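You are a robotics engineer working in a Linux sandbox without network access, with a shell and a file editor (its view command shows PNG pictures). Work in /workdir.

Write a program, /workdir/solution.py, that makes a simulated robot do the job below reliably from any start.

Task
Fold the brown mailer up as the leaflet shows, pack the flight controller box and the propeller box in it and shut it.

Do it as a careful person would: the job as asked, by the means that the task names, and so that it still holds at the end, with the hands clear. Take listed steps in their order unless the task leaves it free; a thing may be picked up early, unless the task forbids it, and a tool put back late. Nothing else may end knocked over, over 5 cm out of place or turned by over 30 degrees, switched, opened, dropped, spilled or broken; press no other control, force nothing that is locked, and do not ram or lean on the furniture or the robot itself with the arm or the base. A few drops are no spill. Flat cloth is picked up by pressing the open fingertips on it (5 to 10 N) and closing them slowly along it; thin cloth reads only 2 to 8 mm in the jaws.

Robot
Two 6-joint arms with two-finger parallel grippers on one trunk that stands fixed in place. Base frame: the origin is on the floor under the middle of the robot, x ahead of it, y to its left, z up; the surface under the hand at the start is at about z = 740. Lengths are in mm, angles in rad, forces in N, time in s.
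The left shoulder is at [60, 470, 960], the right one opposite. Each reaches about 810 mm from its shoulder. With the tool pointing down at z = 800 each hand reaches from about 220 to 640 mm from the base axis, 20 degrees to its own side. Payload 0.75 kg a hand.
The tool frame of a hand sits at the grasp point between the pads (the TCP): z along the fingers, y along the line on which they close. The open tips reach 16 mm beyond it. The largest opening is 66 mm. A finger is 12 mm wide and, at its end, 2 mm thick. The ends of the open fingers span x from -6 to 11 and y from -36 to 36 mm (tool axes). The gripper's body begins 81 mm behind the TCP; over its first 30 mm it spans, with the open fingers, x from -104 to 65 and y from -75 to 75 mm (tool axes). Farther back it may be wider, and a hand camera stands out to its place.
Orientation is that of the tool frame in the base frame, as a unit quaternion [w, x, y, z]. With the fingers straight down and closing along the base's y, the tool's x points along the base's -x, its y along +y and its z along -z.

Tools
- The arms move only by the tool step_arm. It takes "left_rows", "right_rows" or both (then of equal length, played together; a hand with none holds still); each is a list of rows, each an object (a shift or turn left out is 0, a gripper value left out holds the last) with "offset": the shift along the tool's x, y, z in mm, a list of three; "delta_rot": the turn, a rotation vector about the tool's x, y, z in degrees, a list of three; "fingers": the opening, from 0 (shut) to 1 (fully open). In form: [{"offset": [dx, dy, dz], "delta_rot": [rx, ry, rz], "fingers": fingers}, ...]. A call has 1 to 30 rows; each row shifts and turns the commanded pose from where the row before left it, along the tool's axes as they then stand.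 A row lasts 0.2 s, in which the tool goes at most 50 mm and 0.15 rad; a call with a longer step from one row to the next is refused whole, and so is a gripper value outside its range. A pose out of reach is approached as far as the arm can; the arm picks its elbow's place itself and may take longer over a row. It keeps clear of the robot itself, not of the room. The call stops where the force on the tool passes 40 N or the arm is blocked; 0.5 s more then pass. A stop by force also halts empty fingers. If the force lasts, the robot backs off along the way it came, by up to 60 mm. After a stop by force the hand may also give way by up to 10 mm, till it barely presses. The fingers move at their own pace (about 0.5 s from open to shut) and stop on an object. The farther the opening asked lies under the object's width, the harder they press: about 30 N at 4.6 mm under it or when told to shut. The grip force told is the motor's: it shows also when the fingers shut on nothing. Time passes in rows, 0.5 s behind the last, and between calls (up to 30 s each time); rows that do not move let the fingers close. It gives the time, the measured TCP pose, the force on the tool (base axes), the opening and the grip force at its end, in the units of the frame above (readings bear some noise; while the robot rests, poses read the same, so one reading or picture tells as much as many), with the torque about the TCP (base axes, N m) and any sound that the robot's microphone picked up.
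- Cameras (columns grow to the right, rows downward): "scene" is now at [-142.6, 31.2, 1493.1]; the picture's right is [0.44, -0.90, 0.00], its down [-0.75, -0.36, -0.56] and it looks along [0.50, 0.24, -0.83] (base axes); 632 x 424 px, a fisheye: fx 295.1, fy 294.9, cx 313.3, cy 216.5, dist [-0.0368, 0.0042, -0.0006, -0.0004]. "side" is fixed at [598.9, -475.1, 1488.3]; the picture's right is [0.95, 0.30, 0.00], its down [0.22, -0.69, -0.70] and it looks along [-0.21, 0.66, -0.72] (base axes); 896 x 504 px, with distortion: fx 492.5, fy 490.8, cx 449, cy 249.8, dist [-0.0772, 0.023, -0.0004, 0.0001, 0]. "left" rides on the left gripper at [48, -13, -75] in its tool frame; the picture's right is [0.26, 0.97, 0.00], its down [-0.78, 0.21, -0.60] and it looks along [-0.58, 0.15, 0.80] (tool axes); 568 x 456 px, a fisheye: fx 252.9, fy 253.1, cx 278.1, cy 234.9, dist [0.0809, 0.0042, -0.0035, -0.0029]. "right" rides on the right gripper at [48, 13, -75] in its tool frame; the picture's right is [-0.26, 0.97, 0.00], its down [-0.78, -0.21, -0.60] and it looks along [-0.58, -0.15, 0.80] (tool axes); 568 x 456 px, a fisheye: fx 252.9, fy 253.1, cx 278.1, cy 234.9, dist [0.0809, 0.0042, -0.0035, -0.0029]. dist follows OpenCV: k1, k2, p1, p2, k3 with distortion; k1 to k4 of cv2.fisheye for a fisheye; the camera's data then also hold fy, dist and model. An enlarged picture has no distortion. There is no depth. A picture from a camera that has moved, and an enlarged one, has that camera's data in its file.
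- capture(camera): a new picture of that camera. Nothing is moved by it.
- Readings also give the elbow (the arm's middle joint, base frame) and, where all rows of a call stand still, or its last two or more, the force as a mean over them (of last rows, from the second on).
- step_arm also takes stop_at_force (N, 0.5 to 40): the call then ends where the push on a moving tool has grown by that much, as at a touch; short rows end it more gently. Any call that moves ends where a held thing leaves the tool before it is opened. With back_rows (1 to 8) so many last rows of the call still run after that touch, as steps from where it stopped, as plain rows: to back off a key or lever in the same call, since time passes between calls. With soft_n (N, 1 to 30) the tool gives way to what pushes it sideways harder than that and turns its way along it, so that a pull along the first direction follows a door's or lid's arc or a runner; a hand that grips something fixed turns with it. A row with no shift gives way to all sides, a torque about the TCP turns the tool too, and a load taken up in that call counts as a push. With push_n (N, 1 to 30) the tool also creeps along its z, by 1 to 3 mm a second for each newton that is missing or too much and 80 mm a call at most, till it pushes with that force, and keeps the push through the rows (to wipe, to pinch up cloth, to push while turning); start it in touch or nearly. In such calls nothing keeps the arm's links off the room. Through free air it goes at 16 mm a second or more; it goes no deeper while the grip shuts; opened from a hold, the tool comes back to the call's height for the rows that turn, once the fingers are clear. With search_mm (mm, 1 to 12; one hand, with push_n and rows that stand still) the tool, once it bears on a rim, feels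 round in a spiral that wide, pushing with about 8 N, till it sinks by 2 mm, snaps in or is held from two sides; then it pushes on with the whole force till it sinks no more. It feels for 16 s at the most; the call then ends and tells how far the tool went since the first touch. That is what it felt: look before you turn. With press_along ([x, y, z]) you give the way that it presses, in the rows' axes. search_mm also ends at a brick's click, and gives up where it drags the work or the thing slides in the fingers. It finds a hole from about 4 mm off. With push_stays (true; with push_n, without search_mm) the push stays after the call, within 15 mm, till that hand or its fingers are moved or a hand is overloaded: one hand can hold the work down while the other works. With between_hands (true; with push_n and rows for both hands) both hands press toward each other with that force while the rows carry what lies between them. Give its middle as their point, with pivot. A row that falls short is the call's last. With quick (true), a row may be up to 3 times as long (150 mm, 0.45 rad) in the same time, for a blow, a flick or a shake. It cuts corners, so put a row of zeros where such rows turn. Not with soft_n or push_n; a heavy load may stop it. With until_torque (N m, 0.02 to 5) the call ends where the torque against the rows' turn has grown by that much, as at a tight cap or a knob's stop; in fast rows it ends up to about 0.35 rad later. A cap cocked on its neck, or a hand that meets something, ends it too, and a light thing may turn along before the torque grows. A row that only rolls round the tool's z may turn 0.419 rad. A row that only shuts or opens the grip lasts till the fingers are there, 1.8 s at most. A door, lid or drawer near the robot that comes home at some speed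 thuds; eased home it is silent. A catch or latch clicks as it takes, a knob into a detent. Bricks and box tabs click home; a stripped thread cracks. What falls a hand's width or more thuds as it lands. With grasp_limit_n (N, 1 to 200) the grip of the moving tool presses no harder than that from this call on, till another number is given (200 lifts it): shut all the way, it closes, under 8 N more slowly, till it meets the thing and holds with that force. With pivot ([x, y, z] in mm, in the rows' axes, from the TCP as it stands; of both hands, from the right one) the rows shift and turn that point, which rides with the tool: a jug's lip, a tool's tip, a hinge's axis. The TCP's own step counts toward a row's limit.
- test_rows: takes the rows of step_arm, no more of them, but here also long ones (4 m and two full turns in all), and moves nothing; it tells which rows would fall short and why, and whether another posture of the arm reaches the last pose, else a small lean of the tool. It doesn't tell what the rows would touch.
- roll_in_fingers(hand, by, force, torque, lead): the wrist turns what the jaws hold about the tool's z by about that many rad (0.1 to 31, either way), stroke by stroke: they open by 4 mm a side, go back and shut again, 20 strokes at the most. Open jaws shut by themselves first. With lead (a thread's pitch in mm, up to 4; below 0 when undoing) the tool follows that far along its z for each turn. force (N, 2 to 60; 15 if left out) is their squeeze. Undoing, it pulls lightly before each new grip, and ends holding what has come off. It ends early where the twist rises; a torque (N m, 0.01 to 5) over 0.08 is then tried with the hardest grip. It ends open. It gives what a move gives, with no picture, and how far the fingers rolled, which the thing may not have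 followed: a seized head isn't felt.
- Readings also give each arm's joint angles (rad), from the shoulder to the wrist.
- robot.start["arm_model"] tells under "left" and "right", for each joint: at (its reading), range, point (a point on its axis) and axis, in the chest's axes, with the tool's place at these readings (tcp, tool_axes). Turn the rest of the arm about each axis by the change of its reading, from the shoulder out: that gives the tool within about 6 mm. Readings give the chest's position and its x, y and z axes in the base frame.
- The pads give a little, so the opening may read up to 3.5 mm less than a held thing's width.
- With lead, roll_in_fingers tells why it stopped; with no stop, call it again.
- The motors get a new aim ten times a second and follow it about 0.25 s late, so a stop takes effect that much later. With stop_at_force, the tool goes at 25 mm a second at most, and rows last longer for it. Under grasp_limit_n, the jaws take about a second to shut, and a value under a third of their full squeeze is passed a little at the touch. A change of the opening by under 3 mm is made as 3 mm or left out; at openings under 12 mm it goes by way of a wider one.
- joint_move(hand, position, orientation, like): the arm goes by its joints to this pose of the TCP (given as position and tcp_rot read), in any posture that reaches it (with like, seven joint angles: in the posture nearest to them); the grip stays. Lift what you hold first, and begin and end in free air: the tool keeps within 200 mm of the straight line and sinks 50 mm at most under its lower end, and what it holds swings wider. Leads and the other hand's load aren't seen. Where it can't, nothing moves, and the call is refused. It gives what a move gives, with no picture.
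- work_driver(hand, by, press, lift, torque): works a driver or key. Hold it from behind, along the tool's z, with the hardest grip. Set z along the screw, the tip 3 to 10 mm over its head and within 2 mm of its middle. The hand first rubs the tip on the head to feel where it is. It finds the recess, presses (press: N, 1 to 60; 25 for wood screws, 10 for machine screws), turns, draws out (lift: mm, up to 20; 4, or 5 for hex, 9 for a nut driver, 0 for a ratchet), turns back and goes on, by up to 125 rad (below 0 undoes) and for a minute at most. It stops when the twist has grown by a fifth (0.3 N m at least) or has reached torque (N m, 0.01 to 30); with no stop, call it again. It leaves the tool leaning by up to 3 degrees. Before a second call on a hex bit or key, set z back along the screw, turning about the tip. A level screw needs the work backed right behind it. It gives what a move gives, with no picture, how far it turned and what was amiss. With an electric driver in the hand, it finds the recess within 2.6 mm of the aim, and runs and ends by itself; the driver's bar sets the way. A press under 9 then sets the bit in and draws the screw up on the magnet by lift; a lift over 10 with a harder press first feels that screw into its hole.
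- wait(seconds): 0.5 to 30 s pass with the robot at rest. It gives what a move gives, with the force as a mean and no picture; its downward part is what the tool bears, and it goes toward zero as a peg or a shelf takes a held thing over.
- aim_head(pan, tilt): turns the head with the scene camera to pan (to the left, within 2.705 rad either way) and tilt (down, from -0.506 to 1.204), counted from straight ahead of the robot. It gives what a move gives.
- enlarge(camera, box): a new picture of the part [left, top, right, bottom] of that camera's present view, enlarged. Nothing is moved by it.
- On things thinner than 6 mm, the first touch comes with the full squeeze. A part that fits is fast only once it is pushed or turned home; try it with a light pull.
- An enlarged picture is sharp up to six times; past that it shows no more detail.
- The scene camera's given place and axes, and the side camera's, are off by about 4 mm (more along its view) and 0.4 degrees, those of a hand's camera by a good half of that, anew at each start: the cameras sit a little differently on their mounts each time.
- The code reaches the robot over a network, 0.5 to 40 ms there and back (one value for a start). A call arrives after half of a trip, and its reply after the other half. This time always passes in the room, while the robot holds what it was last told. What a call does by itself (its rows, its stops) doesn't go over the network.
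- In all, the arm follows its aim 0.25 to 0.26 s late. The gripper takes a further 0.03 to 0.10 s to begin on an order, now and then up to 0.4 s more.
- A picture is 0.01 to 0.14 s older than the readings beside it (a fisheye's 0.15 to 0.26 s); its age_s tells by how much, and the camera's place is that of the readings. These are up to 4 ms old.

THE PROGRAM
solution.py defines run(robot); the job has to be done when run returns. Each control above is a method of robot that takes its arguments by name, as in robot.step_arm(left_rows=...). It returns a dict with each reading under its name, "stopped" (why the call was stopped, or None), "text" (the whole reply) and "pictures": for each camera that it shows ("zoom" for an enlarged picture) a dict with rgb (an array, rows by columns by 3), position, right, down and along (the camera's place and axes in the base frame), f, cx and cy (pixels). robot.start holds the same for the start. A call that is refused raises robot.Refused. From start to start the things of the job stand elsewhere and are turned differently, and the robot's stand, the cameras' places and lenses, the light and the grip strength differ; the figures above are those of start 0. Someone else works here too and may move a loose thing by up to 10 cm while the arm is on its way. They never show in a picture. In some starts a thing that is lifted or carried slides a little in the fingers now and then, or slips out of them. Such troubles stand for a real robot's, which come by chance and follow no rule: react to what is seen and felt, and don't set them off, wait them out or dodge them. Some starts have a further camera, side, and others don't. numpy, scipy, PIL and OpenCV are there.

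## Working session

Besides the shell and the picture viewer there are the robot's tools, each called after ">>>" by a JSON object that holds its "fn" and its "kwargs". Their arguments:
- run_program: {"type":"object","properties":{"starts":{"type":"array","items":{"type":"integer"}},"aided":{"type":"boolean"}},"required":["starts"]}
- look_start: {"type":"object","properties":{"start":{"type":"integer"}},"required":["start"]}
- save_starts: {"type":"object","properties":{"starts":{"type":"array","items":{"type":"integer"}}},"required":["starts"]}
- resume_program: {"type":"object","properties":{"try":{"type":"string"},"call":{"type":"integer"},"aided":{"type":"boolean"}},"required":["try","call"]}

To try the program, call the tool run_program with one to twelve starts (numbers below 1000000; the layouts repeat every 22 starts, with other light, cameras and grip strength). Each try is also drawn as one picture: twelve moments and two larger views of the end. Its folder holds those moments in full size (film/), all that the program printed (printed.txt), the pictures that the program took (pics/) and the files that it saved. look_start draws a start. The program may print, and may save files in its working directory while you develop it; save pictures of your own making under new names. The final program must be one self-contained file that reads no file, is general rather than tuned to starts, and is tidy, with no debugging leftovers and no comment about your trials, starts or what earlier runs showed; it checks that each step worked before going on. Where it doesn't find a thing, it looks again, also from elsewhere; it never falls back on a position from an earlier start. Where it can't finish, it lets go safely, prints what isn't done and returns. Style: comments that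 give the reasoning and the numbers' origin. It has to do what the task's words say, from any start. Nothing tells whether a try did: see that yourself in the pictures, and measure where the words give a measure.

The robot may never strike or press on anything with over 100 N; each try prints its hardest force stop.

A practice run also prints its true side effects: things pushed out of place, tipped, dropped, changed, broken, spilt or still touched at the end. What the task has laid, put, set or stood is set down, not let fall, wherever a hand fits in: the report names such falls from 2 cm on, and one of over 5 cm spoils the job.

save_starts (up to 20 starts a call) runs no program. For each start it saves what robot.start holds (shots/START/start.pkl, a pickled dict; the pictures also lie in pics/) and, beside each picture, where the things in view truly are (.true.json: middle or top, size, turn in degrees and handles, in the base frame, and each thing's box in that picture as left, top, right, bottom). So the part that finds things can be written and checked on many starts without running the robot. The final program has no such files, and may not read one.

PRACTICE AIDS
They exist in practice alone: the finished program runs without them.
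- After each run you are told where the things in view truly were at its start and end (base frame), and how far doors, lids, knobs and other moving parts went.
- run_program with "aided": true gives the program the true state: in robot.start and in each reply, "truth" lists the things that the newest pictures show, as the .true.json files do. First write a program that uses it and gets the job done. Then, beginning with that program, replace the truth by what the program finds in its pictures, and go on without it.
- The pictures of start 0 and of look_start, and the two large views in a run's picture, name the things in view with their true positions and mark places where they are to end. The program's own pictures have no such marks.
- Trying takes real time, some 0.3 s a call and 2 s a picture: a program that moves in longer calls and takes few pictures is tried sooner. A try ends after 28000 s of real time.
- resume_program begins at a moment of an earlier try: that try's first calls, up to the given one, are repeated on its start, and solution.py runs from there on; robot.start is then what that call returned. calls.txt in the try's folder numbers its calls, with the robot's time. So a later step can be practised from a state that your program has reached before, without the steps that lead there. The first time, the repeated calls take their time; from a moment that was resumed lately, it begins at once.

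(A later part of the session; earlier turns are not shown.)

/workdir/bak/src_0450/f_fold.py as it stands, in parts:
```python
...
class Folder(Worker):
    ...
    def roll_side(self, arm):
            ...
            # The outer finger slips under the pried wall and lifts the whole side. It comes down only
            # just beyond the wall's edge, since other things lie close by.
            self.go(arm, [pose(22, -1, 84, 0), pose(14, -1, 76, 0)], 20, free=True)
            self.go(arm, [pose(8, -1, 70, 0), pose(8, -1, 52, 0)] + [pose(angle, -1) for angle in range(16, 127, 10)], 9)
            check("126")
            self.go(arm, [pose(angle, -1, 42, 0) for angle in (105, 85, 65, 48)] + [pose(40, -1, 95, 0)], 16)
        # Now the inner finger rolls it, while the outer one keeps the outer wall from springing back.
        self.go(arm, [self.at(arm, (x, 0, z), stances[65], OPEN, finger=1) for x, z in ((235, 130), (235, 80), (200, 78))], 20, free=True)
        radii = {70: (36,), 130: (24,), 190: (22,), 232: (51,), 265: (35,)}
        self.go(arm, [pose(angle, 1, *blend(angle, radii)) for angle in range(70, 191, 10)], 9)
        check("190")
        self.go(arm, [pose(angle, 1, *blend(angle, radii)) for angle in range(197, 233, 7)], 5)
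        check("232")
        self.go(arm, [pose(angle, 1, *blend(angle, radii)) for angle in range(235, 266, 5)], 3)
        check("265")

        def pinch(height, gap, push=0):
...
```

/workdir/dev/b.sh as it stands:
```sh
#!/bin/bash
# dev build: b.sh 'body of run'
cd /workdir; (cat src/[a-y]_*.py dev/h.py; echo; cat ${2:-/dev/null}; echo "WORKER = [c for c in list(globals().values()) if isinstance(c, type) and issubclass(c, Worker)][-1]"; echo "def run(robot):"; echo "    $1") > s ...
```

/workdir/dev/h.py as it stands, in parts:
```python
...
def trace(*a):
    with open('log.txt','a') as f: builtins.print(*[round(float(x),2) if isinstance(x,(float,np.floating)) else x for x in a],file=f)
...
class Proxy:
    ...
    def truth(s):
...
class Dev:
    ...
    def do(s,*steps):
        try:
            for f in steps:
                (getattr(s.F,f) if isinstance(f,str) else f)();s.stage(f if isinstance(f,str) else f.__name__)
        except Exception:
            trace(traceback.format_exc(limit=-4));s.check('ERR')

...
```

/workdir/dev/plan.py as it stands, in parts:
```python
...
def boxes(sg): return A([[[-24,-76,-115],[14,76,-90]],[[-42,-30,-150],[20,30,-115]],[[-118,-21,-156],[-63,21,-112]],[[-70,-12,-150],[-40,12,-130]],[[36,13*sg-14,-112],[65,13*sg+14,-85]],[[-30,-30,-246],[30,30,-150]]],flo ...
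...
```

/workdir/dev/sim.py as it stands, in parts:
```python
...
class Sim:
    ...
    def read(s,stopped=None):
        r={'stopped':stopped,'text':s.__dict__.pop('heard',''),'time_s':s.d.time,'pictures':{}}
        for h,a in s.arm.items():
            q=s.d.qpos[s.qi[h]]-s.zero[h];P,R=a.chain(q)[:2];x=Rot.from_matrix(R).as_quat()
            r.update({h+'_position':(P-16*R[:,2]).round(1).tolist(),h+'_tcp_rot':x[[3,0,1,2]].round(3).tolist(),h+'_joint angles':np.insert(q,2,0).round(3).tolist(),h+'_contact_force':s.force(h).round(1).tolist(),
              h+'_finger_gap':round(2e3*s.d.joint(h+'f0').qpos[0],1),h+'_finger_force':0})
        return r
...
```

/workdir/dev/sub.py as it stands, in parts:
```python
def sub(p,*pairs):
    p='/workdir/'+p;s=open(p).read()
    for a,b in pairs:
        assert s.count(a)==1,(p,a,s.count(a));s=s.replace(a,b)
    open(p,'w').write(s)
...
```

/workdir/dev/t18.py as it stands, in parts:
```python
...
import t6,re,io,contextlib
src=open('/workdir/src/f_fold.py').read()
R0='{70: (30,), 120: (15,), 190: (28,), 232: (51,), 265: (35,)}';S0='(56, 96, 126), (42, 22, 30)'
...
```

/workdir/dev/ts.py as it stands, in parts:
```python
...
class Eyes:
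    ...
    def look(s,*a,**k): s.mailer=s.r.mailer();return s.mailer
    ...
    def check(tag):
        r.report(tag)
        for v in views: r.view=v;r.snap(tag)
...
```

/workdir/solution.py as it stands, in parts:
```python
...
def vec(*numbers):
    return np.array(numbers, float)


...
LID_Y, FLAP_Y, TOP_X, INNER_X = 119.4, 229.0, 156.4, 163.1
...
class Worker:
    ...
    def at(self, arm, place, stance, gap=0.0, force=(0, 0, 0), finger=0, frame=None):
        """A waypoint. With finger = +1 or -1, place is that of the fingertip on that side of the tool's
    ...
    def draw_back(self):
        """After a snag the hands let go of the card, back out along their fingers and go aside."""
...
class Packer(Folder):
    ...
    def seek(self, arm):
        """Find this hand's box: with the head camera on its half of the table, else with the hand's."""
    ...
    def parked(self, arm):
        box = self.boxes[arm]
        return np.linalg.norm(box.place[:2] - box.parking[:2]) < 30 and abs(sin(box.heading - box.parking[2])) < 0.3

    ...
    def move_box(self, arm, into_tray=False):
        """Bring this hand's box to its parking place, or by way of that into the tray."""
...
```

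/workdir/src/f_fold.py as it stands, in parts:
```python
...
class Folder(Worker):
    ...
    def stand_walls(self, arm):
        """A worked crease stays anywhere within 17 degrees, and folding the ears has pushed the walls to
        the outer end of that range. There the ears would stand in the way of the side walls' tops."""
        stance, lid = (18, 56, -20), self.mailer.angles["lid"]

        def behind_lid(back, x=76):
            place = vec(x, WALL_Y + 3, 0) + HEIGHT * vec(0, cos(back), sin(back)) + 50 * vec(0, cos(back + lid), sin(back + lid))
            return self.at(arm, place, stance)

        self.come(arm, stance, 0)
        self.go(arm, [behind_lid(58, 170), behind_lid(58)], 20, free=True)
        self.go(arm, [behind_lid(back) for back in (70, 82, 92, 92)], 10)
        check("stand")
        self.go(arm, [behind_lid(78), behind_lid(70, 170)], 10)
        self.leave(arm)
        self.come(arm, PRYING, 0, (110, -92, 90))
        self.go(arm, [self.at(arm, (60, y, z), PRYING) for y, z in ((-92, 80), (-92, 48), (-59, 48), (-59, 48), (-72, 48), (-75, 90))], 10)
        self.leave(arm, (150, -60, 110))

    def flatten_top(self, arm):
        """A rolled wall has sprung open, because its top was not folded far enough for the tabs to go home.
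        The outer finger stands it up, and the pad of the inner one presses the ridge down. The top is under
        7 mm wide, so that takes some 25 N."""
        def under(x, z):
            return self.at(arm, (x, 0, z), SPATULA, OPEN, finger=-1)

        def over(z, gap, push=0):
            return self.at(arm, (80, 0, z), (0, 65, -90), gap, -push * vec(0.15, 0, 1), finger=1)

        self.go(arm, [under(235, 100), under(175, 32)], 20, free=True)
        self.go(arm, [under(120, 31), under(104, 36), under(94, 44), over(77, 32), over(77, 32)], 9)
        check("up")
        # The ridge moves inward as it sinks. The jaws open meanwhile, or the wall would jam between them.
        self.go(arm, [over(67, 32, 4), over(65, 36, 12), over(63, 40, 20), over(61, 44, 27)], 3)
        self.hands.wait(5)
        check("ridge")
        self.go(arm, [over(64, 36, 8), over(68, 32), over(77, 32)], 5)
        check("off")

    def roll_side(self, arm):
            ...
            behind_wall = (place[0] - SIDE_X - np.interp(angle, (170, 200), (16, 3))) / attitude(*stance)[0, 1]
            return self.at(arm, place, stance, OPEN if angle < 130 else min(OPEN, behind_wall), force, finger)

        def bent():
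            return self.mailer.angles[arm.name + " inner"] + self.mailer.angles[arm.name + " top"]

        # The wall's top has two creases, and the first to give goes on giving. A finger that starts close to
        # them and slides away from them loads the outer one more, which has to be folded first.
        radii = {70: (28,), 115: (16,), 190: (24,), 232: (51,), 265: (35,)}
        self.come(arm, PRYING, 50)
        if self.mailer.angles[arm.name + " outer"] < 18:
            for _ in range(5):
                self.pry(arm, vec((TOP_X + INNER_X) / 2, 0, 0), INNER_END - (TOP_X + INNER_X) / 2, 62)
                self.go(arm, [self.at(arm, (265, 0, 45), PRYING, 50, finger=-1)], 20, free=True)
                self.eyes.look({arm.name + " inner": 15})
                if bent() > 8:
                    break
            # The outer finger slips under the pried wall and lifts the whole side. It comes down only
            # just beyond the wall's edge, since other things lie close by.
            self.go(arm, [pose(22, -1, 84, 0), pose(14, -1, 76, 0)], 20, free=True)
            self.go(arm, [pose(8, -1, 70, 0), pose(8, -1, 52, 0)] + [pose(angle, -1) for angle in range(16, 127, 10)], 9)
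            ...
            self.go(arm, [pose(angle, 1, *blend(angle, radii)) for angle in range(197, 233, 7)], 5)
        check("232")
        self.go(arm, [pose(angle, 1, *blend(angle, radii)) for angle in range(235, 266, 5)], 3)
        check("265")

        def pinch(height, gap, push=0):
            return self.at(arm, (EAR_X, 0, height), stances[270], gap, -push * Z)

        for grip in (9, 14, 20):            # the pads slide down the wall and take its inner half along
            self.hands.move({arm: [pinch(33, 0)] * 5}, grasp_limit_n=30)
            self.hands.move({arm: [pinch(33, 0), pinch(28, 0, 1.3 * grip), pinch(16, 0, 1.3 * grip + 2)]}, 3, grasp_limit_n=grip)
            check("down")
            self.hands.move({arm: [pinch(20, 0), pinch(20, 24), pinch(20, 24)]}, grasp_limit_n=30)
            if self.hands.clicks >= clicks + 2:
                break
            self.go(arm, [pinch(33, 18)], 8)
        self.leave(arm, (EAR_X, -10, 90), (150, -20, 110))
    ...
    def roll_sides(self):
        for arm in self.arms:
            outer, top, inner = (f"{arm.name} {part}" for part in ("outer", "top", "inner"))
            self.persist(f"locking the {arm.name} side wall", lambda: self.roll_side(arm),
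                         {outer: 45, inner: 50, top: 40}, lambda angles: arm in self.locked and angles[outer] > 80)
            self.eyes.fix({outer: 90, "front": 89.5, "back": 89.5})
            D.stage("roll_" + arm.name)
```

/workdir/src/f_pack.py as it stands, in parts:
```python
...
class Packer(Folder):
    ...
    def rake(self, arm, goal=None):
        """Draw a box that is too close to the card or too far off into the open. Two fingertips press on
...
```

```bash
cd /workdir && cat dev/h.py && cat dev/x4.py 2>/dev/null | head -60; cat dev/rs3.py; cat dev/rs2.py
```

```text
# ---- dev harness ----
import threading, os, pickle, time, traceback, builtins
np.set_printoptions(precision=1, suppress=True, linewidth=200)
def trace(*a):
    with open('log.txt','a') as f: builtins.print(*[round(float(x),2) if isinstance(x,(float,np.floating)) else x for x in a],file=f)
SHORT={'front wall':'front','back wall':'back','outer wall':'outer','wall top':'top','inner wall':'inner','lid wing':'wing','tuck flap':'flap','lid flap':'flap'}
def ab(n): return ''.join(w[0] for w in n.split()).upper() if ' ' in n else n
class Proxy:
    def __init__(s,r,n): s.r=r;s.n=n;s.start=r.start;s.Refused=r.Refused;s.things=[];s.t=0
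    def __getattr__(s,name):
        f=getattr(s.r,name)
        def call(**k):
            s.n+=1;r=f(**k);t=r.get('truth');s.t=r.get('time_s',s.t)
            if t and r.get('pictures'): s.things=t['things'] if isinstance(t,dict) else t
            if r.get('stopped'): trace('  STOP call',s.n,r['stopped'])
            if name=='step_arm' and any(w in r.get('text','') for w in('short','reach','meet','could not')): trace('  SHORT call',s.n,[l[:300] for l in r['text'].split('\n') if any(w in l for w in('short','reach','meet','could not'))])
            if 'click' in r.get('text','') or 'thud' in r.get('text',''): trace('  SOUND call',s.n,[l for l in r['text'].split('\n') if 'click' in l or 'thud' in l])
            return r
        return call
    def truth(s):
        ang={};M=None;other={}
        for x in s.things:
            n=x['name']
            if n=='brown mailer': M=x
            elif 'now' in x and n.startswith('brown'):
                n=n[13:]
                for a,b in SHORT.items(): n=n.replace(a,b)
                ang[n]=x['now']
            elif n.endswith(' box'): other[n]=x
        return M,ang,other
class Dev:
    def __init__(s,robot,watch,state=None):
        global check,D
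        t=threading.Timer(watch,lambda:os._exit(3));t.daemon=True;t.start();D=s;s.k=0;s.t0=time.time()
        st=pickle.load(open(state,'rb')) if state else None
        s.r=Proxy(robot,st['n'] if st else 0);check=s.check;s.side='side' in robot.start.get('pictures',{}) or bool(st and st['side'])
        s.H=Hands.__new__(Hands)
        if st:
            s.H.robot,s.H.reading,s.H.clicks=s.r,st['reading'],0
            for h in('left','right'):
                a=Arm.__new__(Arm);a.__dict__.update(st[h]);setattr(s.H,h,a)
            s.E=Eyes.__new__(Eyes);s.E.__dict__.update(st['eyes']);s.E.hands,s.E.robot=s.H,s.r;s.E.mailer=Mailer(*st['mailer']);s.E.wide=View(st['wide'])
            if 'shades' not in st['eyes']:
                s.E.wide.locate(s.E.setup);w,k=(im[95:190,60:250] for im in warmth_map(s.E.wide));s.E.shades=np.percentile(w[k],[25,93]);s.E.mailer.angles=dict.fromkeys(CREASES,0.)
        else:
            s.H=Hands(s.r);s.E=Eyes(s.H)
        if st: s.E.mailer.angles={c:a if abs(a)>2.5 or c in('lid',) and st['mailer'][3]['back']>5 else 0. for c,a in s.E.mailer.angles.items()}
        s.F=WORKER(s.H,s.E)
        if st:
            s.E.__dict__.setdefault('fixed',set());s.F.locked=[getattr(s.H,n) for n in st.get('locked',[])];s.F.short=st.get('short',0.)
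    def save(s,tag,v):
        m=s.E.mailer;pickle.dump(dict(pic=v.picture,place=v.place,axes=v.axes,q=v.q,read_tool=v.read_tool,arm=v.arm and v.arm.name,setup=s.E.setup,shades=s.E.shades,est=(*m.origin[:2],m.heading,dict(m.angles)),fixed=s.E.fixed,truth=s.r.truth()),open(f'{tag}{s.r.n:04d}.pkl','wb'))
    def stage(s,name):
        m=s.E.mailer
        pickle.dump(dict(n=s.r.n,reading=s.H.reading,left=s.H.left.__dict__,right=s.H.right.__dict__,side=s.side,locked=[a.name for a in s.F.locked],short=s.F.short,wide=s.E.wide.picture,mailer=(*m.origin[:2],m.heading,m.angles),
            eyes={k:v for k,v in s.E.__dict__.items() if k not in('hands','robot','mailer','wide')}),open(f'st_{name}.pkl','wb'))
        trace(f'== stage {name} call {s.r.n} t{s.r.t:.0f} real {time.time()-s.t0:.0f}')
    def check(s,tag,half=190,z=40,side=False):
        v=s.E.head_view(s.E.mailer.origin+s.E.mailer.axes@vec(0,20,z),half);M,ang,other=s.r.truth();ims=[v.picture['rgb']]
        if side and s.side:
            if not hasattr(s,'sv'): s.sv=s.r.capture(camera='side')['pictures']['side']
            w=View(s.sv);w.locate(np.zeros(30));p=s.E.mailer.origin+z*Z;c=w.project(p);k=half*s.sv['f']/np.linalg.norm(p-w.place)
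            ims.append(s.r.enlarge(camera='side',box=[int(x) for x in np.r_[np.clip(c-k,0,[896,504]),np.clip(c+k,0,[896,504])]])['pictures']['zoom']['rgb'])
            M2,a2,o2=s.r.truth();M=M or M2;ang=a2|ang;other=o2|other
        for im in ims:
            im=cv2.resize(np.ascontiguousarray(im[...,::-1]),(420,420),interpolation=cv2.INTER_AREA);cv2.putText(im,tag,(4,16),0,.55,(0,255,255),1,cv2.LINE_AA);cv2.imwrite(f'chk{s.k:03d}.png',im);s.k+=1
        pickle.dump(dict(pic=v.picture,setup=s.E.setup,shades=s.E.shades,fixed=s.E.fixed,est=(*s.E.mailer.origin[:2],s.E.mailer.heading,s.E.mailer.angles),M=M,ang=ang,other=other,tag=tag,reading={k:x for k,x in s.H.reading.items() if k!='truth'}),open(f'obs{s.r.n:04d}.pkl','wb'))
        s.ang=ang;s.M=M
        trace(f'[{tag}]',M and f"M{M['centre']} y{M['yaw']} t{M['tilt']}",' '.join(f'{ab(n)}={ang[n]:.0f}' for n in CREASES if abs(ang.get(n,0))>1.5 and not(n[-3:] in('ear','ter','top','ner') and abs(ang[n]-(81 if n[-1]=='p' else 99 if n[-3:]=='ner' else 90))<1.6)),s.tips())
    def told(s):
        M,ang,other=s.r.truth()
        return f"\n      true M{M['centre'][:2]} {M['yaw']} "+' '.join(f'{ab(n)}={ang[n]:.0f}' for n in CREASES if abs(ang.get(n,0))>2.5) if M else ''
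    def tips(s):
        out=''
        for a in s.F.arms:
            p=s.F.tip(a);want=s.E.mailer.local(a.true_pose(a.q)[0])*vec(a.side,1,1)
            if p[0]<300: out+=f" | {a.name[0]} {p.round(0)} e{(p-want).round(0)} F{(s.E.mailer.axes.T@np.array(s.H.reading[a.name+'_contact_force'])*vec(a.side,1,1)).round(0)} g{s.H.gap(a):.0f}"
        return out.replace('.','').replace('  ',' ')
    def do(s,*steps):
        try:
            for f in steps:
                (getattr(s.F,f) if isinstance(f,str) else f)();s.stage(f if isinstance(f,str) else f.__name__)
        except Exception:
            trace(traceback.format_exc(limit=-4));s.check('ERR')

def probe(arm,*poses):
    rows=[];p0,r0=arm.command
    for P in poses:
        q=arm.joints_for(P.place,P.axes)
        if q is None: return 'no IK'
        p,r=arm.chain(q)[:2];rows.append({'offset':(r0.T@(p-TIP*r[:,2]-p0+TIP*r0[:,2])).tolist(),'delta_rot':np.degrees(rotvec_of(r0.T@r)).tolist()});p0,r0=p,r
    return D.r.r.test_rows(**{arm.name+'_rows':rows})['text']

def angle(name):
    v=D.E.head_view(D.E.mailer.origin+D.E.mailer.axes@(PANELS[name].pivot*1.3+vec(0,PANELS[name].outline[:,1].mean(),0)),60);return D.r.truth()[1].get(name)

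def keep(rgb):
    cv2.imwrite(f'chk{D.k:03d}.png',cv2.resize(np.ascontiguousarray(rgb[...,::-1]),(420,420),interpolation=cv2.INTER_AREA));D.k+=1
from rv import *
run='057_start204';E=calibrated(run);print(E.setup[24:]*[1,1,1,1e3,1e3,1e3]);E.mailer=S.Mailer(380,84,-90,{'back':42,'lid':-3,'left wing':7});ims=[]
def look(n,ex=None,within=180):
    v=view(run,n);v.locate(E.setup);E.look(ex,v,within);m=E.mailer;print(n,m.origin[:2].round(1),round(m.heading,1),' '.join(f'{S.ab(c)}={a:.0f}' for c,a in m.angles.items() if abs(a)>2.5));return v
look(151,{'back':42,'lid':2,'left wing':20});look(166)
look(182,{'back':88,'lid':-20,'left wing':20});look(196);look(210)
look(245,{'front':88,'left front ear':-12,'right front ear':-20})
for n in(258,270,282,295,308,321): look(n)
e=lambda s:{'front':86,'back':86,f'{s} back ear':92,f'{s} front ear':92}
look(338,e('right'));look(351);look(363,e('right'));look(388,e('left'))
for n in(434,467,499,532,564): look(n,{'left outer':45,'left inner':50,'left top':40})
import sys,re,glob,pickle
rows=[]
for run in sys.argv[1:]:
  for d in sorted(glob.glob(f'/workdir/runs/{run}_*')):
    got={}
    for f in sorted(glob.glob(d+'/obs*.pkl')):
        o=pickle.load(open(f,'rb'))
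        if o['tag'] in('126','190','232') and o['tag'] not in got: got[o['tag']]=o['ang']
        if len(got)==3: break
    if len(got)==3:
        a,b,c=got['126'],got['190'],got['232'];g=lambda x,*k:'/'.join(f"{x.get(n,float('nan')):.1f}" for n in k)
        rows.append((c['left top'],f"{run} {d.split('start')[1]:3} 126 walls {g(a,'front','back')} ears {g(a,'left front ear','left back ear')} lid {a['lid']:.0f}| 190 {g(b,'front','back')} ears {g(b,'left front ear','left back ear')} O/T/I {g(b,'left outer','left top','left inner')} | 232 {g(c,'front','back')} {g(c,'left outer','left top','left inner')}"))
for r in sorted(rows): print(r[1])
import sys,re,glob
for d in sorted(glob.glob(f'/workdir/runs/{sys.argv[1]}_*')):
    side=None;out=''
    for l in open(d+'/log.txt'):
        m=re.match(r'-- locking the (l|r)',l)
        if m: side=m[1].upper();out+=f'\n{d.split("start")[1]:4}{side} '
        elif l.startswith('-- '): side=None
        if not side: continue
        m=re.match(r'\[(\d+|down)\]',l)
        if m and m[1] in sys.argv[2:]:
            g=lambda k,dflt:(re.search(rf' {side}{k}=(-?\d+)',l) or [0,dflt])[1]
            t=re.search(rf'\| {side.lower()} \[([^\]]*)\] e\[([^\]]*)\] F\[([^\]]*)\] g(\d+)',l)
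            j=lambda s:','.join(s.split())
            out+=f"{m[1]}:{g('O','90')}/{g('T','81')}/{g('I','99')} @{j(t[1])} e{j(t[2])} F{j(t[3])} g{t[4]}".ljust(52)
        if 'click' in l and 'SOUND' in l: out+='C'*l.count('click')+' '
    print(out,end='')
print()
```

```bash
cd /workdir && cat src/g_lid.py
```

```text
HINGE, LID = vec(0, WALL_Y, HEIGHT + CARD / 2), FLAP_Y - LID_Y      # the lid's crease on the tray, and its length
ALOFT = (235, 40, 200)                      # here a level hand can turn without sweeping the table
IN_TRAY, INTO_TRAY = (-84, 19, 92), ((170, -50, 100), (30, -50, 90), (30, -34, 66))


def slope(degrees):
    """The direction of a panel that is tipped forward from the upright by this angle."""
    return vec(0, -sin(degrees), cos(degrees))


class Closer(Packer):
    """Folds the lid's flap and wings and tucks them in."""

    def come_aloft(self, arm, path):
        """Raise the hand beside the mailer, turn it there and bring it in along the path."""
        self.go(arm, [self.at(arm, ALOFT, self.stance_now(arm), self.hands.gap(arm)),
                      Pose(self.at(arm, ALOFT, (0, 0, 0)).place, path[0].axes, path[0].gap), *path], 28, free=True)

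    @property
    def lid(self):
        """How far the lid is tipped forward from the upright."""
        return self.mailer.angles["lid"] + self.mailer.angles["back"] - 90

    def hold_tray(self, arm):
        """Press on the box on this side. The hand comes in along the front wall, clear of the folded flap."""
        x = self.boxes[arm].berth[0]
        self.come(arm, IN_TRAY, 0, *INTO_TRAY, (x, -8, 31))
        self.hold(arm, x, -8, IN_TRAY, newtons=15, level=CARD + 18)

    def free_tray(self, arm):
        self.leave(arm, self.tip(arm) + 2 * Z, self.tip(arm) + 10 * Z, *INTO_TRAY[::-1])

    def fold_flap(self, arm):
        """Pinch the flap from the side and twist it over. The hand points a little toward the lid, so that
        its body passes the wing, which is still flat."""
        lid, start = self.lid, self.mailer.angles["flap"]

        def pose(flap, gap=0, back=0):
            along = slope(lid + flap)
            z, y = -cos(20) * X - sin(20) * along, -slope(lid + flap + 90)
            place = HINGE + LID * slope(lid) + 42 * along + 55 * X - back * z
            return self.at(arm, place, np.array([np.cross(y, z), y, z]).T, gap)

        self.come_aloft(arm, [pose(start, 44, back) for back in (150, 50)])
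        self.go(arm, [pose(start, 44)], 12, free=True)
        self.hands.move({arm: [pose(start)] * 6}, grasp_limit_n=30)
        check("pinched")
        self.go(arm, [pose(flap) for flap in np.linspace(start, 135, 15)], 10)
        check("135")
        self.hands.wait(8)
        self.go(arm, [pose(flap) for flap in np.linspace(135, 70, 7)], 10)
        self.go(arm, [pose(70, 36)] * 4 + [pose(70, 36, back) for back in (50, 150)], 16, free=True)
        check("flap")

    def fold_wing(self, arm):
        """The front finger takes the wing round, and the other goes behind the lid, so that the two can
        squeeze the wing flat. The push makes the lid nod, so the finger goes in short steps and follows it."""
        wing, start = arm.name + " wing", self.lid
        slant = np.interp(start, (-30, 0), (-2, 15))    # the farther back the lid leans, the less reach is to spare

        def root(lid):
            return HINGE + 58 * slope(lid) + WING_X * X

        def pose(lid, angle, radius=None, gap=None, load=0):
            radius, ahead = radius or np.interp(angle, (35, 65, 95, 135), (45, 37, 38, 34)), slope(lid + 90)
            along, inward = cos(angle) * X + sin(angle) * ahead, cos(angle) * ahead - sin(angle) * X
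            axes = about(X, start) @ attitude(np.interp(angle, (20, 110), (slant, 0)), 68, 0)
            gap = max(30, radius * sin(angle) + np.interp(angle, (60, 90, 105, 130), (14, 24, 24, 6))) if gap is None else gap
            force = load * CREASE_MOMENT * 100 / radius * inward
            return self.at(arm, root(lid) + radius * along - 3 * inward, axes, gap, force, finger=1)

        angle = np.clip(self.mailer.angles[wing], 0, 80)
        self.come_aloft(arm, [pose(start, -8, 105), pose(start, -19, 70), pose(start, -25, 46)])
        self.go(arm, [pose(start, a) for a in np.linspace(-15, angle - 5, 4)], 10)
        for _ in range(12):
            self.go(arm, [pose(self.lid + np.interp(a, (35, 70), (2, -3)), a, load=1) for a in angle + vec(0, 10, 20)], 8)
            self.eyes.look({"lid": self.mailer.angles["lid"] + 2, wing: angle + 15}, within=16)
            finger = self.tip(arm, 1) - root(self.lid)
            angle = np.degrees(np.arctan2(finger @ slope(self.lid + 90), finger[0])) + 4
            trace("wing", self.lid, angle, np.linalg.norm(finger))
            if angle > 85:
                break
        check("w90")
        lid = max(start, self.lid - 7)      # from here on the push turns against the lid, which comes back
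        self.go(arm, [pose(np.interp(a, (100, 130), (self.lid, lid)), a, load=a < 120) for a in range(100, 141, 10)], 8)
        check("w140")
        self.hands.move({arm: [pose(lid, 155, gap=20)] + [pose(lid, 172, gap=0)] * 6}, 6, grasp_limit_n=12)
        self.hands.wait(2)
        way_out = [(150, 34), (150, 34), (130, 34), (110, 34), (90, 34), (70, 34), (35, 70), (20, 120)]
        self.go(arm, [pose(lid, *spot) for spot in way_out], 12, free=True)
        check("wing")

    def fold_lid_parts_on(self, arm):
        holder = self.hands.other(arm)
        self.hold_tray(holder)
        if self.mailer.angles["flap"] < 50:
            self.fold_flap(arm)
            self.eyes.look({"lid": -17, "flap": 65})
        if self.mailer.angles[arm.name + " wing"] < 86:
            self.fold_wing(arm)
        self.leave(arm)
        self.free_tray(holder)

    def fold_lid_parts(self):
        for arm in self.arms:
            wing = arm.name + " wing"
            self.persist(f"folding the flap and the {wing}", lambda: self.fold_lid_parts_on(arm),
                         {"lid": -15, "flap": 65, wing: 95}, lambda angles: angles["flap"] >= 50 and angles[wing] >= 86)

    def tuck(self):
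        """The left hand straddles the crease between lid and flap, so that its opening sets the flap's angle,
        and carries the lid round until the flap is inside the front wall. The right hand presses it home."""
        arm, helper, start = self.left, self.right, self.lid

        def pose(lid, flap, wider=0, back=0, down=0, x=30, off=0):
            apex = lid + flap / 2 + 90
            axes = about(X, apex - 180) @ attitude(0, np.interp(lid, (-32, -10, 55), (68, 48, 3)), 0)
            place = HINGE + LID * slope(lid) + (33 * sin(flap / 2) - off) * slope(apex) + x * X - back * axes[:, 2]
            return self.at(arm, place, axes, min(OPEN, 66 * cos(flap / 2) + CARD + wider), -down * slope(lid))

        def on_lid(lid, lift=0, push=0, x=55):
            place = HINGE + 75 * slope(lid) - (CARD / 2 + lift) * slope(lid + 90) + x * X
            return self.at(helper, place, (12, 50, 0), 0, push * slope(lid + 90))

        flap = self.mailer.angles["flap"]
        self.come(helper, (12, 50, 0), 0)
        if start < 62:
            # The fingers close in square to the crease. Along it, their rubber would drag the tray with it.
            off = next((off for off in (18, 11) if arm.reaches(pose(start, flap, x=39, off=off), 0.02)), 4)
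            self.come_aloft(arm, [pose(start, flap, 20, x=x, off=off) for x in (132, 39)])
            self.go(arm, [pose(start, flap, 20, off=4)], 8, free=True)
            check("over")
            self.go(arm, [pose(start, a) for a in np.linspace(flap, 115, 6)] + [pose(start, 115, down=2)], 5)
            self.go(arm, [pose(a, 115, down=np.interp(a, (10, 40), (3, 0))) for a in np.linspace(start, max(start, 45), 10)], 7)
            check("45")
            self.go(arm, [pose(a, 118) for a in np.linspace(max(start, 45), 72, 6)], 5)
            check("70")
        lid = max(start, 68)
        self.go(helper, [on_lid(lid, 45, x=120), on_lid(lid, 16)], 16, free=True)
        self.go(helper, [on_lid(max(start, 70), push=3)], 4)
        if start < 62:
            self.go(arm, [pose(72, 118, 12)] * 4 + [pose(72, 118, 12, back) for back in (20, 50, 130)], 10, free=True)
            self.leave(arm)
        check("opened")
        self.go(helper, [on_lid(80, push=4), on_lid(90, push=8)], 4)
        self.hands.wait(10)                 # the crease settles
        self.go(helper, [on_lid(90, lift) for lift in (0, 10, 60)], 8, free=True)
        self.leave(helper)
        self.hands.wait(5)                  # a lid that the flap does not hold would rise in this time

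    def measure_lid(self):
        """From above, a lid that leans back seems up to 9 degrees more upright, and a shut one looks much like
        one that stands ajar. So a hand's camera looks along the crease. Returns whether it saw the lid."""
        self.come(self.right, (0, 72, 0), OPEN, (235, 0, 100))
        self.hands.wait(0.6)
        view, angles = self.eyes.hand_view(self.right), self.mailer.angles
        keep(view.picture["rgb"])
        D.save("side", view)
        flap_slope, angles["flap"] = angles["lid"] + angles["flap"], 75     # that slope shows well from above
        seen, share = self.eyes.refine(self.mailer, view, {"lid": np.arange(-42, 91, 3), "flap": np.arange(54, 91, 3)})
        trace("side view", share, seen.angles["lid"], seen.angles["flap"], "head", angles["lid"], flap_slope)
        angles["lid"] = min(90, (seen.angles if share > 0.35 else angles)["lid"])
        angles["flap"] = np.clip(flap_slope - angles["lid"], 62, 80)
        return share > 0.35

    def shut(self):
        self.align()
        self.measure_lid()
        check("before", side=True)
        for _ in range(3):
            self.attempt("shutting the lid", self.tuck, {"lid": 90, "flap": 88})
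            if self.measure_lid() and self.lid > 85:
                check("end", side=True)
                return
        raise Trouble("the lid does not stay shut")
```

```bash
cd /workdir && cat dev/t37.py; cat dev/t34.py; cat dev/sub.py; sed -n 1,200p src/b_arm.py
```

```text
from ts import *
from multiprocessing import Pool
import itertools
def one(p):
    lean,g0,g1,inw,mu,dx,dz=p;side='right'
    a={'back':90,'front':89,'lid':-25,'left wing':18}|{f'{s} {e} ear':92 for s in('left','right') for e in('front','back')}|{f'{side} outer':52,f'{side} top':42,f'{side} inner':62}
    r,H,F=setup(pose=(374,84,-90),quiet=True,angles=a,mu=mu);r.top[S.CREASES.index('right top')]=80
    for n in('lid','flap'): r.m.dof_armature[r.m.joint(n).dofadr[0]]=5e-5
    F.go_away(*F.arms);arm=F.right;F.come(arm,S.PRYING,50)
    under=lambda x,z:F.at(arm,(x+dx,0,z+dz),S.SPATULA,66,finger=-1)
    x0=93.5-g0*S.cos(lean)
    over=lambda z,gap,push=0:F.at(arm,(x0+dx,0,z+dz),(0,lean,-90),gap,-push*S.vec(inw,0,1),finger=1)
    try:
        F.go(arm,[under(235,100),under(175,32)],20,free=True)
        F.go(arm,[under(120,31),under(104,36),under(94,44),over(76,g0),over(76,g0)],9)
        r.near={}
        F.go(arm,[over(z,g0+(g1-g0)*s,f) for z,s,f in((68,0,4),(66,.33,12),(64,.67,20),(62,1,27))],3);H.wait(2)
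        A=r.ang();return f"{A['right outer']:.0f}/{A['right top']:.0f}"+('T' if r.near.get(('right rail','table'),9)<2 else '')
    except Exception as e: return 'ERR'
if __name__=='__main__':
  with Pool(6) as P:
    for lean,g0,g1,inw in eval(sys.argv[1]):
        print(lean,g0,g1,inw,' '.join(x.ljust(7) for x in P.map(one,[(lean,g0,g1,inw,mu,dx,dz) for mu in(1.1,.7) for dx,dz in((0,0),(3,2),(-3,-2))])),flush=True)
from t8 import *
import t6
for pos in eval(sys.argv[1]):
    left=pos[1]>84
    r,H,F=tray(pose=(379,66,-90),a=t6.a|{'lid':-25},quiet=True,boxes=((567,-125,0),pos) if left else (pos,(400,505,56)));fake(r,F)
    F.locked=list(F.arms);print('==',pos)
    S.trace=lambda *a:print('  ',*a) if a[0] in('rake','SNAG','pick','down') else None
    attempt(r,lambda:F.move_box(F.left if left else F.right,True),lambda:S.check('packed'))
def sub(p,*pairs):
    p='/workdir/'+p;s=open(p).read()
    for a,b in pairs:
        assert s.count(a)==1,(p,a,s.count(a));s=s.replace(a,b)
    open(p,'w').write(s)
def between(p,a,b,new):
    p='/workdir/'+p;s=open(p).read();i=s.index(a);j=s.index(b,i) if b else len(s);open(p,'w').write(s[:i]+new+s[j:])

# ---------------------------------------------------------------------------------------------
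# The arms. All poses are those of the point midway between the fingertips.
# ---------------------------------------------------------------------------------------------
TIP = 16.0                                  # fingertips beyond the TCP
OPEN = 66.0                                 # largest opening
UPPER_ARM, FOREARM, HAND = vec(60, 0, 300), 300.0, 200.0 + TIP   # from robot.start["arm_model"]
# Joints: waist, shoulder, elbow, forearm roll, wrist pitch, wrist spin. The elbow and the wrist
# pitch are kept bent one way, which makes the inverse kinematics unique.
JOINT_RANGE = np.array([[-3.0, 3.0], [-1.8, 1.205], [0.3, 3.08], [-3.0, 3.0], [0.12, 2.17], [-3.02, 3.02]])
# The joints are springs with friction, and they sag. These figures (N m/rad; mrad; mrad per N m
# of gravity torque) come from comparing commanded with read joint angles.
STIFFNESS = vec(58, 330, 180, 40, 110, 10)
DRAG, DRAG_UNDER_LOAD = vec(4.5, 0.3, 5.4, 2, 1.7, 3.8), vec(0, 1.4, 0.5, 0, 0, 0)
SAG = vec(0, 1.6, 1.7, 0, 5.8, 0)
WRIST_X = 226                               # the robot stops a wrist short of its trunk at about x = 218


class Pose:
    """A waypoint: fingertip place, tool axes, opening (None keeps it) and the force to exert."""

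    def __init__(self, place, axes, gap=None, force=(0, 0, 0)):
        self.place, self.axes, self.gap = np.array(place, float), axes, gap
        self.force = np.array(force, float)


class Arm:
    """Kinematics of one arm, its calibration, and what it has last been told."""

    def __init__(self, name, reading):
        self.name, self.side = name, (1 if name == "right" else -1)
        self.shoulder = vec(60, -470 * self.side, 960)
        self.zero = np.zeros(6)             # true joint angles less the read ones
        self.restart(reading)

    def chain(self, q):
        """Fingertip place, tool axes, Jacobian and gravity torques at the joint angles q."""
        waist = turn(Z * self.side * q[0])
        upper = waist @ turn(Y * q[1])
        elbow = self.shoulder + upper @ UPPER_ARM
        fore = upper @ turn(Y * q[2]) @ turn(Z * self.side * q[3])
        wrist = elbow + FOREARM * fore[:, 2]
        axes = fore @ turn(Y * q[4]) @ turn(Z * self.side * q[5])
        tip = wrist + HAND * axes[:, 2]
        spins = np.array([self.side * Z, waist[:, 1], waist[:, 1],
                          self.side * fore[:, 2], fore[:, 1], self.side * axes[:, 2]])
        pivots = np.array([self.shoulder, self.shoulder, elbow, wrist, wrist, wrist])
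        jacobian = np.hstack([np.cross(spins, tip - pivots), spins]).T
        lifts = np.cross(spins, Z)
        torque = np.zeros(6)
        for joints, place, weight in ((2, elbow, 4), (3, wrist, 8), (6, wrist + 100 * axes[:, 2], 9)):
            torque[:joints] += weight * np.sum(lifts * (place - pivots), axis=1)[:joints] / 1000
        return tip, axes, jacobian, torque

    def solve(self, place, axes):
        """Joint angles that give this pose, or None if it is too far off."""
        d = place - HAND * axes[:, 2] - self.shoulder
        upper, crook = np.linalg.norm(UPPER_ARM), np.arctan2(UPPER_ARM[0], UPPER_ARM[2])
        c = (d @ d - upper ** 2 - FOREARM ** 2) / (2 * upper * FOREARM)
        if abs(c) > 1:
            return None
        bend, waist = np.arccos(c), np.arctan2(d[1], d[0])
        shoulder = (np.arctan2(np.hypot(d[0], d[1]), d[2]) - crook
                    - np.arctan2(FOREARM * np.sin(bend), upper + FOREARM * c))
        m = (turn(Z * waist) @ turn(Y * (shoulder + bend + crook))).T @ axes
        return vec(self.side * waist, shoulder, bend + crook, self.side * np.arctan2(m[1, 2], m[0, 2]),
                   np.arccos(np.clip(m[2, 2], -1, 1)), self.side * np.arctan2(m[2, 1], -m[2, 0]))

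    def joints_for(self, place, axes, margin=0.0):
        """Joint readings that put the hand truly at this pose, or None if it is out of reach."""
        q = self.solve(place, axes)
        if q is None:
            return None
        q = q - self.zero
        inside = np.all(q > JOINT_RANGE[:, 0] + margin) and np.all(q < JOINT_RANGE[:, 1] - margin)
        return q if inside else None

    def reaches(self, pose, margin=0.0):
        return self.joints_for(pose.place, pose.axes, margin) is not None

    def crowding(self, pose):
        """By how much the wrist is too near the trunk at this pose. The robot judges that by its readings."""
        q = self.joints_for(pose.place, pose.axes)
        tip, axes = self.chain(q)[:2] if q is not None else (pose.place, pose.axes)
        return max(0.0, WRIST_X - (tip - HAND * axes[:, 2])[0])

    def read_pose(self, reading):
        w, x, y, z = reading[self.name + "_tcp_rot"]
        axes = Rotation.from_quat([x, y, z, w]).as_matrix()
        return np.array(reading[self.name + "_position"]) + TIP * axes[:, 2], axes

    def read_joints(self, reading):
        """The joint angles, refined by the pose reading, which is given with more digits."""
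        q = np.delete(reading[self.name + "_joint angles"], 2)
        place, axes = self.read_pose(reading)
        tip, tool, jacobian, _ = self.chain(q)
        miss = np.r_[place - tip, 200 * rotvec_of(axes @ tool.T)]
        jacobian = jacobian * vec(1, 1, 1, 200, 200, 200)[:, None]
        return q + np.linalg.solve(jacobian.T @ jacobian + 400 * np.eye(6), jacobian.T @ miss)

    def true_pose(self, q):
        return self.chain(q + self.zero)[:2]

    def restart(self, reading):
        """Take the hand's present pose as the one that it was told to go to."""
        self.q, self.play, self.force = self.read_joints(reading), np.zeros(6), np.zeros(3)
        self.command = self.read_pose(reading)

    def aim(self):
        """The pose to command so that the soft joints come to rest at self.q and push with self.force."""
        _, _, jacobian, torque = self.chain(self.q)
        lead = (DRAG + DRAG_UNDER_LOAD * np.abs(torque)) * self.play - SAG * torque
        lead = lead + jacobian[:3].T @ self.force / STIFFNESS
        return self.chain(self.q + lead / 1000)[:2]

    def row_to(self, q, force, gap):
        """The row of step_arm that takes the hand on to the joint angles q."""
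        # A joint's friction turns round as soon as it is driven 2 mrad the other way.
        drive = q - self.q + self.chain(q)[2][:3].T @ (force - self.force) / STIFFNESS / 1000
        self.q, self.force, self.play = q, force, np.clip(self.play + drive / 0.002, -1, 1)
        (from_place, from_axes), (place, axes) = self.command, self.aim()
        self.command = place, axes
        shift = place - TIP * axes[:, 2] - from_place + TIP * from_axes[:, 2]
        row = {"offset": (from_axes.T @ shift).tolist(),
               "delta_rot": np.degrees(rotvec_of(from_axes.T @ axes)).tolist()}
        if gap is not None:
            row["fingers"] = float(np.clip(gap / OPEN, 0, 1))
        return row

    def trim(self, reading):
        """In free air, what the hand is off its aim is an error in our record of the command."""
        place, axes = self.read_pose(reading)
        want_place, want_axes = self.chain(self.q)[:2]
        slip = axes @ want_axes.T
        self.command = place + slip @ (self.command[0] - want_place), slip @ self.command[1]
        self.q = self.read_joints(reading)

    def way_to(self, pose, shares):
        """Joint angles along a straight line to the pose. In a large turn the tool's attitude follows
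        the joints, so that none of them is wound past its stop."""
        start, start_axes = self.true_pose(self.q)
        end = self.joints_for(pose.place, pose.axes)
        swing = rotvec_of(pose.axes @ start_axes.T)
        way = []
        for share in shares if end is not None else ():
            between = self.q + share * (end - self.q)
            by_joints = np.abs(end - self.q)[3:].max() > 0.8
            axes = self.true_pose(between)[1] if by_joints else turn(share * swing) @ start_axes
            q = self.joints_for(start + share * (pose.place - start), axes)
            way.append(q if q is not None else between)
        if not way:
            raise Snag(f"the {self.name} hand cannot reach {np.round(pose.place)}")
        return way


class Hands:
    """Moves both arms along waypoints that are given in the base frame."""

    def __init__(self, robot):
        self.robot, self.reading, self.clicks = robot, robot.start, 0
        self.left, self.right = Arm("left", robot.start), Arm("right", robot.start)

    def other(self, arm):
        return self.left if arm is self.right else self.right

    def where(self, arm):
        """The true pose of the hand, from the last reading."""
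        return arm.true_pose(arm.read_joints(self.reading))

    def gap(self, arm):
        return self.reading[arm.name + "_finger_gap"]

    def grip(self, arm):
        return self.reading[arm.name + "_finger_force"]

    def wait(self, seconds):
        self.reading = self.robot.wait(seconds=seconds)

    def move(self, paths, step=32.0, trim=(), again=3, **options):
        """paths maps arms to lists of waypoints, which the arms pass in step with each other; step is
        the travel per row (0.2 s). The arms in trim end in free air."""
        for arm, path in paths.items():     # nothing is to move unless all of it can be done
            for pose in path:
                arm.way_to(pose, [1])
        rows, heading_for = {arm: [] for arm in paths}, []
        for k in range(max(map(len, paths.values()))):
            goals = {arm: path[min(k, len(path) - 1)] for arm, path in paths.items()}
            count = max(self.rows_needed(arm, goal, step) for arm, goal in goals.items())
            shares = np.arange(1, count + 1) / count
            heading_for += [k] * count
            for arm, goal in goals.items():
                before = arm.force
                for share, q in zip(shares, arm.way_to(goal, shares)):
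                    rows[arm].append(arm.row_to(q, before + share * (goal.force - before), goal.gap))
        for first in range(0, len(heading_for), 30):    # a call takes 30 rows
            part = {arm.name + "_rows": rows[arm][first:first + 30] for arm in rows}
            try:
                self.reading = self.robot.step_arm(**part, **options)
            except self.robot.Refused as refusal:
                self.reading = self.reading | {"stopped": str(refusal), "text": ""}
```

```bash
cd /workdir && python3 - <<'E'
import sys;sys.path.insert(0,'dev')
from sub import *
sub('src/f_fold.py',
("190: (24,)","190: (22,)"),
("for grip in (9, 14, 20):            # the pads","for grip in (9, 15, 22, 28):        # the pads"),
("for back in (70, 82, 92, 92)]","for back in (70, 82, 90.5, 90.5)]"),
("return self.at(arm, (80, 0, z), (0, 65, -90), gap, -push * vec(0.15, 0, 1), finger=1)","return self.at(arm, (83, 0, z), (0, 62, -90), gap, -push * vec(0.12, 0, 1), finger=1)"),
("under(94, 44), over(77, 32), over(77, 32)], 9)","under(93, 44), over(75, 18), over(75, 18)], 9)"),
("[over(67, 32, 4), over(65, 36, 12), over(63, 40, 20), over(61, 44, 27)]","[over(67, 18, 4), over(65, 21, 12), over(63, 25, 21), over(61, 28, 30)]"),
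("[over(64, 36, 8), over(68, 32), over(77, 32)]","[over(64, 24, 8), over(68, 20), over(77, 20)]"),
)
E
cat > dev/x5.py <<'E'
class Trial(Closer):
    """dev: forced weak tops and the rake"""
    def pick_variant(self):
        h=int(np.asarray(D.r.start['pictures']['scene']['rgb'],np.int64).sum())
        self.var=('normal','mild','severe')[h%3];self.spot=h//3%4;trace('VARIANT',self.var,self.spot)
    def radii(self,arm,normal):
        if self.var=='mild' and arm is self.left: return {70:(28,),115:(16,),190:(42,),232:(51,),265:(35,)}
        if self.var=='severe' and arm is self.right: return {70:(36,),130:(24,),190:(22,),232:(51,),265:(35,)}
        return normal
    def pry_to(self,arm): return 80 if self.var=='severe' and arm is self.right else 62
    def stand_to(self): return 93 if self.var=='mild' else 90.5
    def rake_test(self):
        arm,goal=((self.right,(490,-111)),(self.right,(510,-60)),(self.left,(500,235)),(self.right,(480,-90)))[self.spot]
        box=self.boxes[arm]
        try:
            self.seek(arm);trace('RAKE out',box.place,goal);self.rake(arm,vec(*goal,758));self.seek(arm);D.check('out');trace('box',box.place,box.heading,D.r.truth()[2].get(box.name,{}).get('centre'))
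            for _ in range(2):
                if not self.parked(arm):
                    self.rake(arm);self.seek(arm);D.check('back');trace('box',box.place,box.heading,{k:v for k,v in D.r.truth()[2].get(box.name,{}).items() if k in('centre','yaw','tilt')})
                    break
        except Snag as e: trace('RAKE snag',e);self.draw_back()
        self.look();self.move_box(arm);trace('RAKE done')
E
cat > dev/b5.sh <<'E'
#!/bin/bash
cd /workdir; dev/b.sh "Dev(robot,3300).do('pick_variant','survey','make_room','raise_walls','fold_ears','rake_test','roll_sides')" dev/x5.py
python3 - <<'P'
s=open('/workdir/solution.py').read()
for a,b in(("radii = {70: (28,), 115: (16,), 190: (22,), 232: (51,), 265: (35,)}","radii = self.radii(arm,{70: (28,), 115: (16,), 190: (22,), 232: (51,), 265: (35,)})"),
 ("INNER_END - (TOP_X + INNER_X) / 2, 62)","INNER_END - (TOP_X + INNER_X) / 2, self.pry_to(arm))"),
 ("(70, 82, 90.5, 90.5)","(70, 82, self.stand_to(), self.stand_to())"),
 ("lambda angles: arm in self.locked and angles[outer] > 80)","lambda angles: arm in self.locked and angles[outer] > 80, tries=3)")):
    assert s.count(a)==1,a;s=s.replace(a,b)
open('/workdir/solution.py','w').write(s)
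P
python3 -m py_compile solution.py
E
chmod +x dev/b5.sh; cat dev/ts.py | head -60; cat dev/t8.py | head -40; cat dev/t35.py
```

```text
"""helpers for stand-in runs"""
import types,time,sys,glob;sys.path.insert(0,'/workdir/dev')
import numpy as np;np.set_printoptions(precision=1,suppress=True)
S=types.ModuleType('S')
for fn in sorted(glob.glob('/workdir/src/[a-y]_*.py')): exec(compile(open(fn).read(),fn,'exec'),S.__dict__)
from sim import Sim
S.ab=lambda n:''.join(w[0] for w in n.split()).upper() if ' ' in n else n
class Eyes:
    def __init__(s,r): s.r=r;s.look()
    def look(s,*a,**k): s.mailer=s.r.mailer();return s.mailer
    hand_view=head_view=lambda *a:None
    look_at_blank=look
    def fix(s,a): pass
def setup(views=((-60,35),),quiet=False,**kw):
    r=Sim(S,**kw);H=S.Hands(r);F=[c for c in S.__dict__.values() if isinstance(c,type) and issubclass(c,S.Worker)][-1](H,Eyes(r))
    def check(tag):
        r.report(tag)
        for v in views: r.view=v;r.snap(tag)
    S.check=check;S.trace=(lambda *a:None) if quiet else (lambda *a:print('   ',*a))
    return r,H,F
def attempt(r,*steps,cols=4):
    t=time.time()
    try:
        for s in steps: s()
    except Exception as e:
        import traceback;traceback.print_exc(limit=-3);S.check('ERR')
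    r.save(cols=cols);print('real',round(time.time()-t,1),'calls',r.ncall)
# stand-in: parking and packing from all layouts
from t7 import *
import json,sys
def lay(n):
    T={}
    for f in glob.glob(f'/workdir/shots/{n}/pics/*.true.json'):
        for x in json.load(open(f))['things']: T[x['name']]=x
    return [(*T[k]['centre'][:2],T[k]['yaw']) for k in('brown mailer','flight controller box','propeller box')]
def fake(r,F):
    def find(box,view,middle,reach):
        b=r.d.body('box%d'%list(F.boxes.values()).index(box));R=b.xmat.reshape(3,3);box.place=b.xpos*1e3-9*S.Z;box.heading=np.degrees(np.arctan2(R[1,0],R[0,0]));return True
    S.Box.find=find;S.keep=lambda *a:None
    S.Box.match=lambda box,view,middle,*a:(1,middle,0)
    F.eyes.head_view=lambda *a:None;F.eyes.hand_view=lambda *a:types.SimpleNamespace(picture={'rgb':0})
    S.D=types.SimpleNamespace(r=types.SimpleNamespace(truth=lambda:(0,0,0)),stage=lambda n:None,save=lambda *a:None);S.Hands.grip=lambda s,a:10
    ck=S.check;S.check=lambda tag,**k:ck(tag)
    for n in('lid','flap'): r.m.dof_armature[r.m.joint(n).dofadr[0]]=5e-5
if __name__=='__main__':
  for n in map(int,sys.argv[1:]):
    M,a,b=lay(n);print('== layout',n,a,b)
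    r,H,F=setup(pose=(M[0]+4,M[1],M[2]),boxes=(a,b),quiet=True);fake(r,F)
    S.trace=lambda *a:print('  ',*a) if a[0] in('pick','SNAG') else None
    for arm in(F.right,F.left):
        try: F.move_box(arm)
        except Exception as e: print('ERR',repr(e))
    r.report('parked')
from ts import *
for side in("right",):
    a={'back':88,'front':88,'lid':-22,'left wing':18}|{f'{s} {e} ear':92 for s in('left','right') for e in('front','back')}|{f'{side} outer':52,f'{side} top':42,f'{side} inner':62}
    r,H,F=setup(pose=(374,84,-90),quiet=True,angles=a,mu=float(sys.argv[1]),views=((-90,10),));S.D=types.SimpleNamespace(stage=lambda n:0)
    for n in('lid','flap'): r.m.dof_armature[r.m.joint(n).dofadr[0]]=5e-5
    F.go_away(*F.arms)
    F.come(F.left,(0,8,55),0,(170,-15,100),(40,-15,90),(40,-10,13));F.hold(F.left,40,-10,(0,8,55),newtons=17);F.come(F.right,S.PRYING,50)
    attempt(r,lambda:F.flatten_top(getattr(F,side)),cols=4)
```

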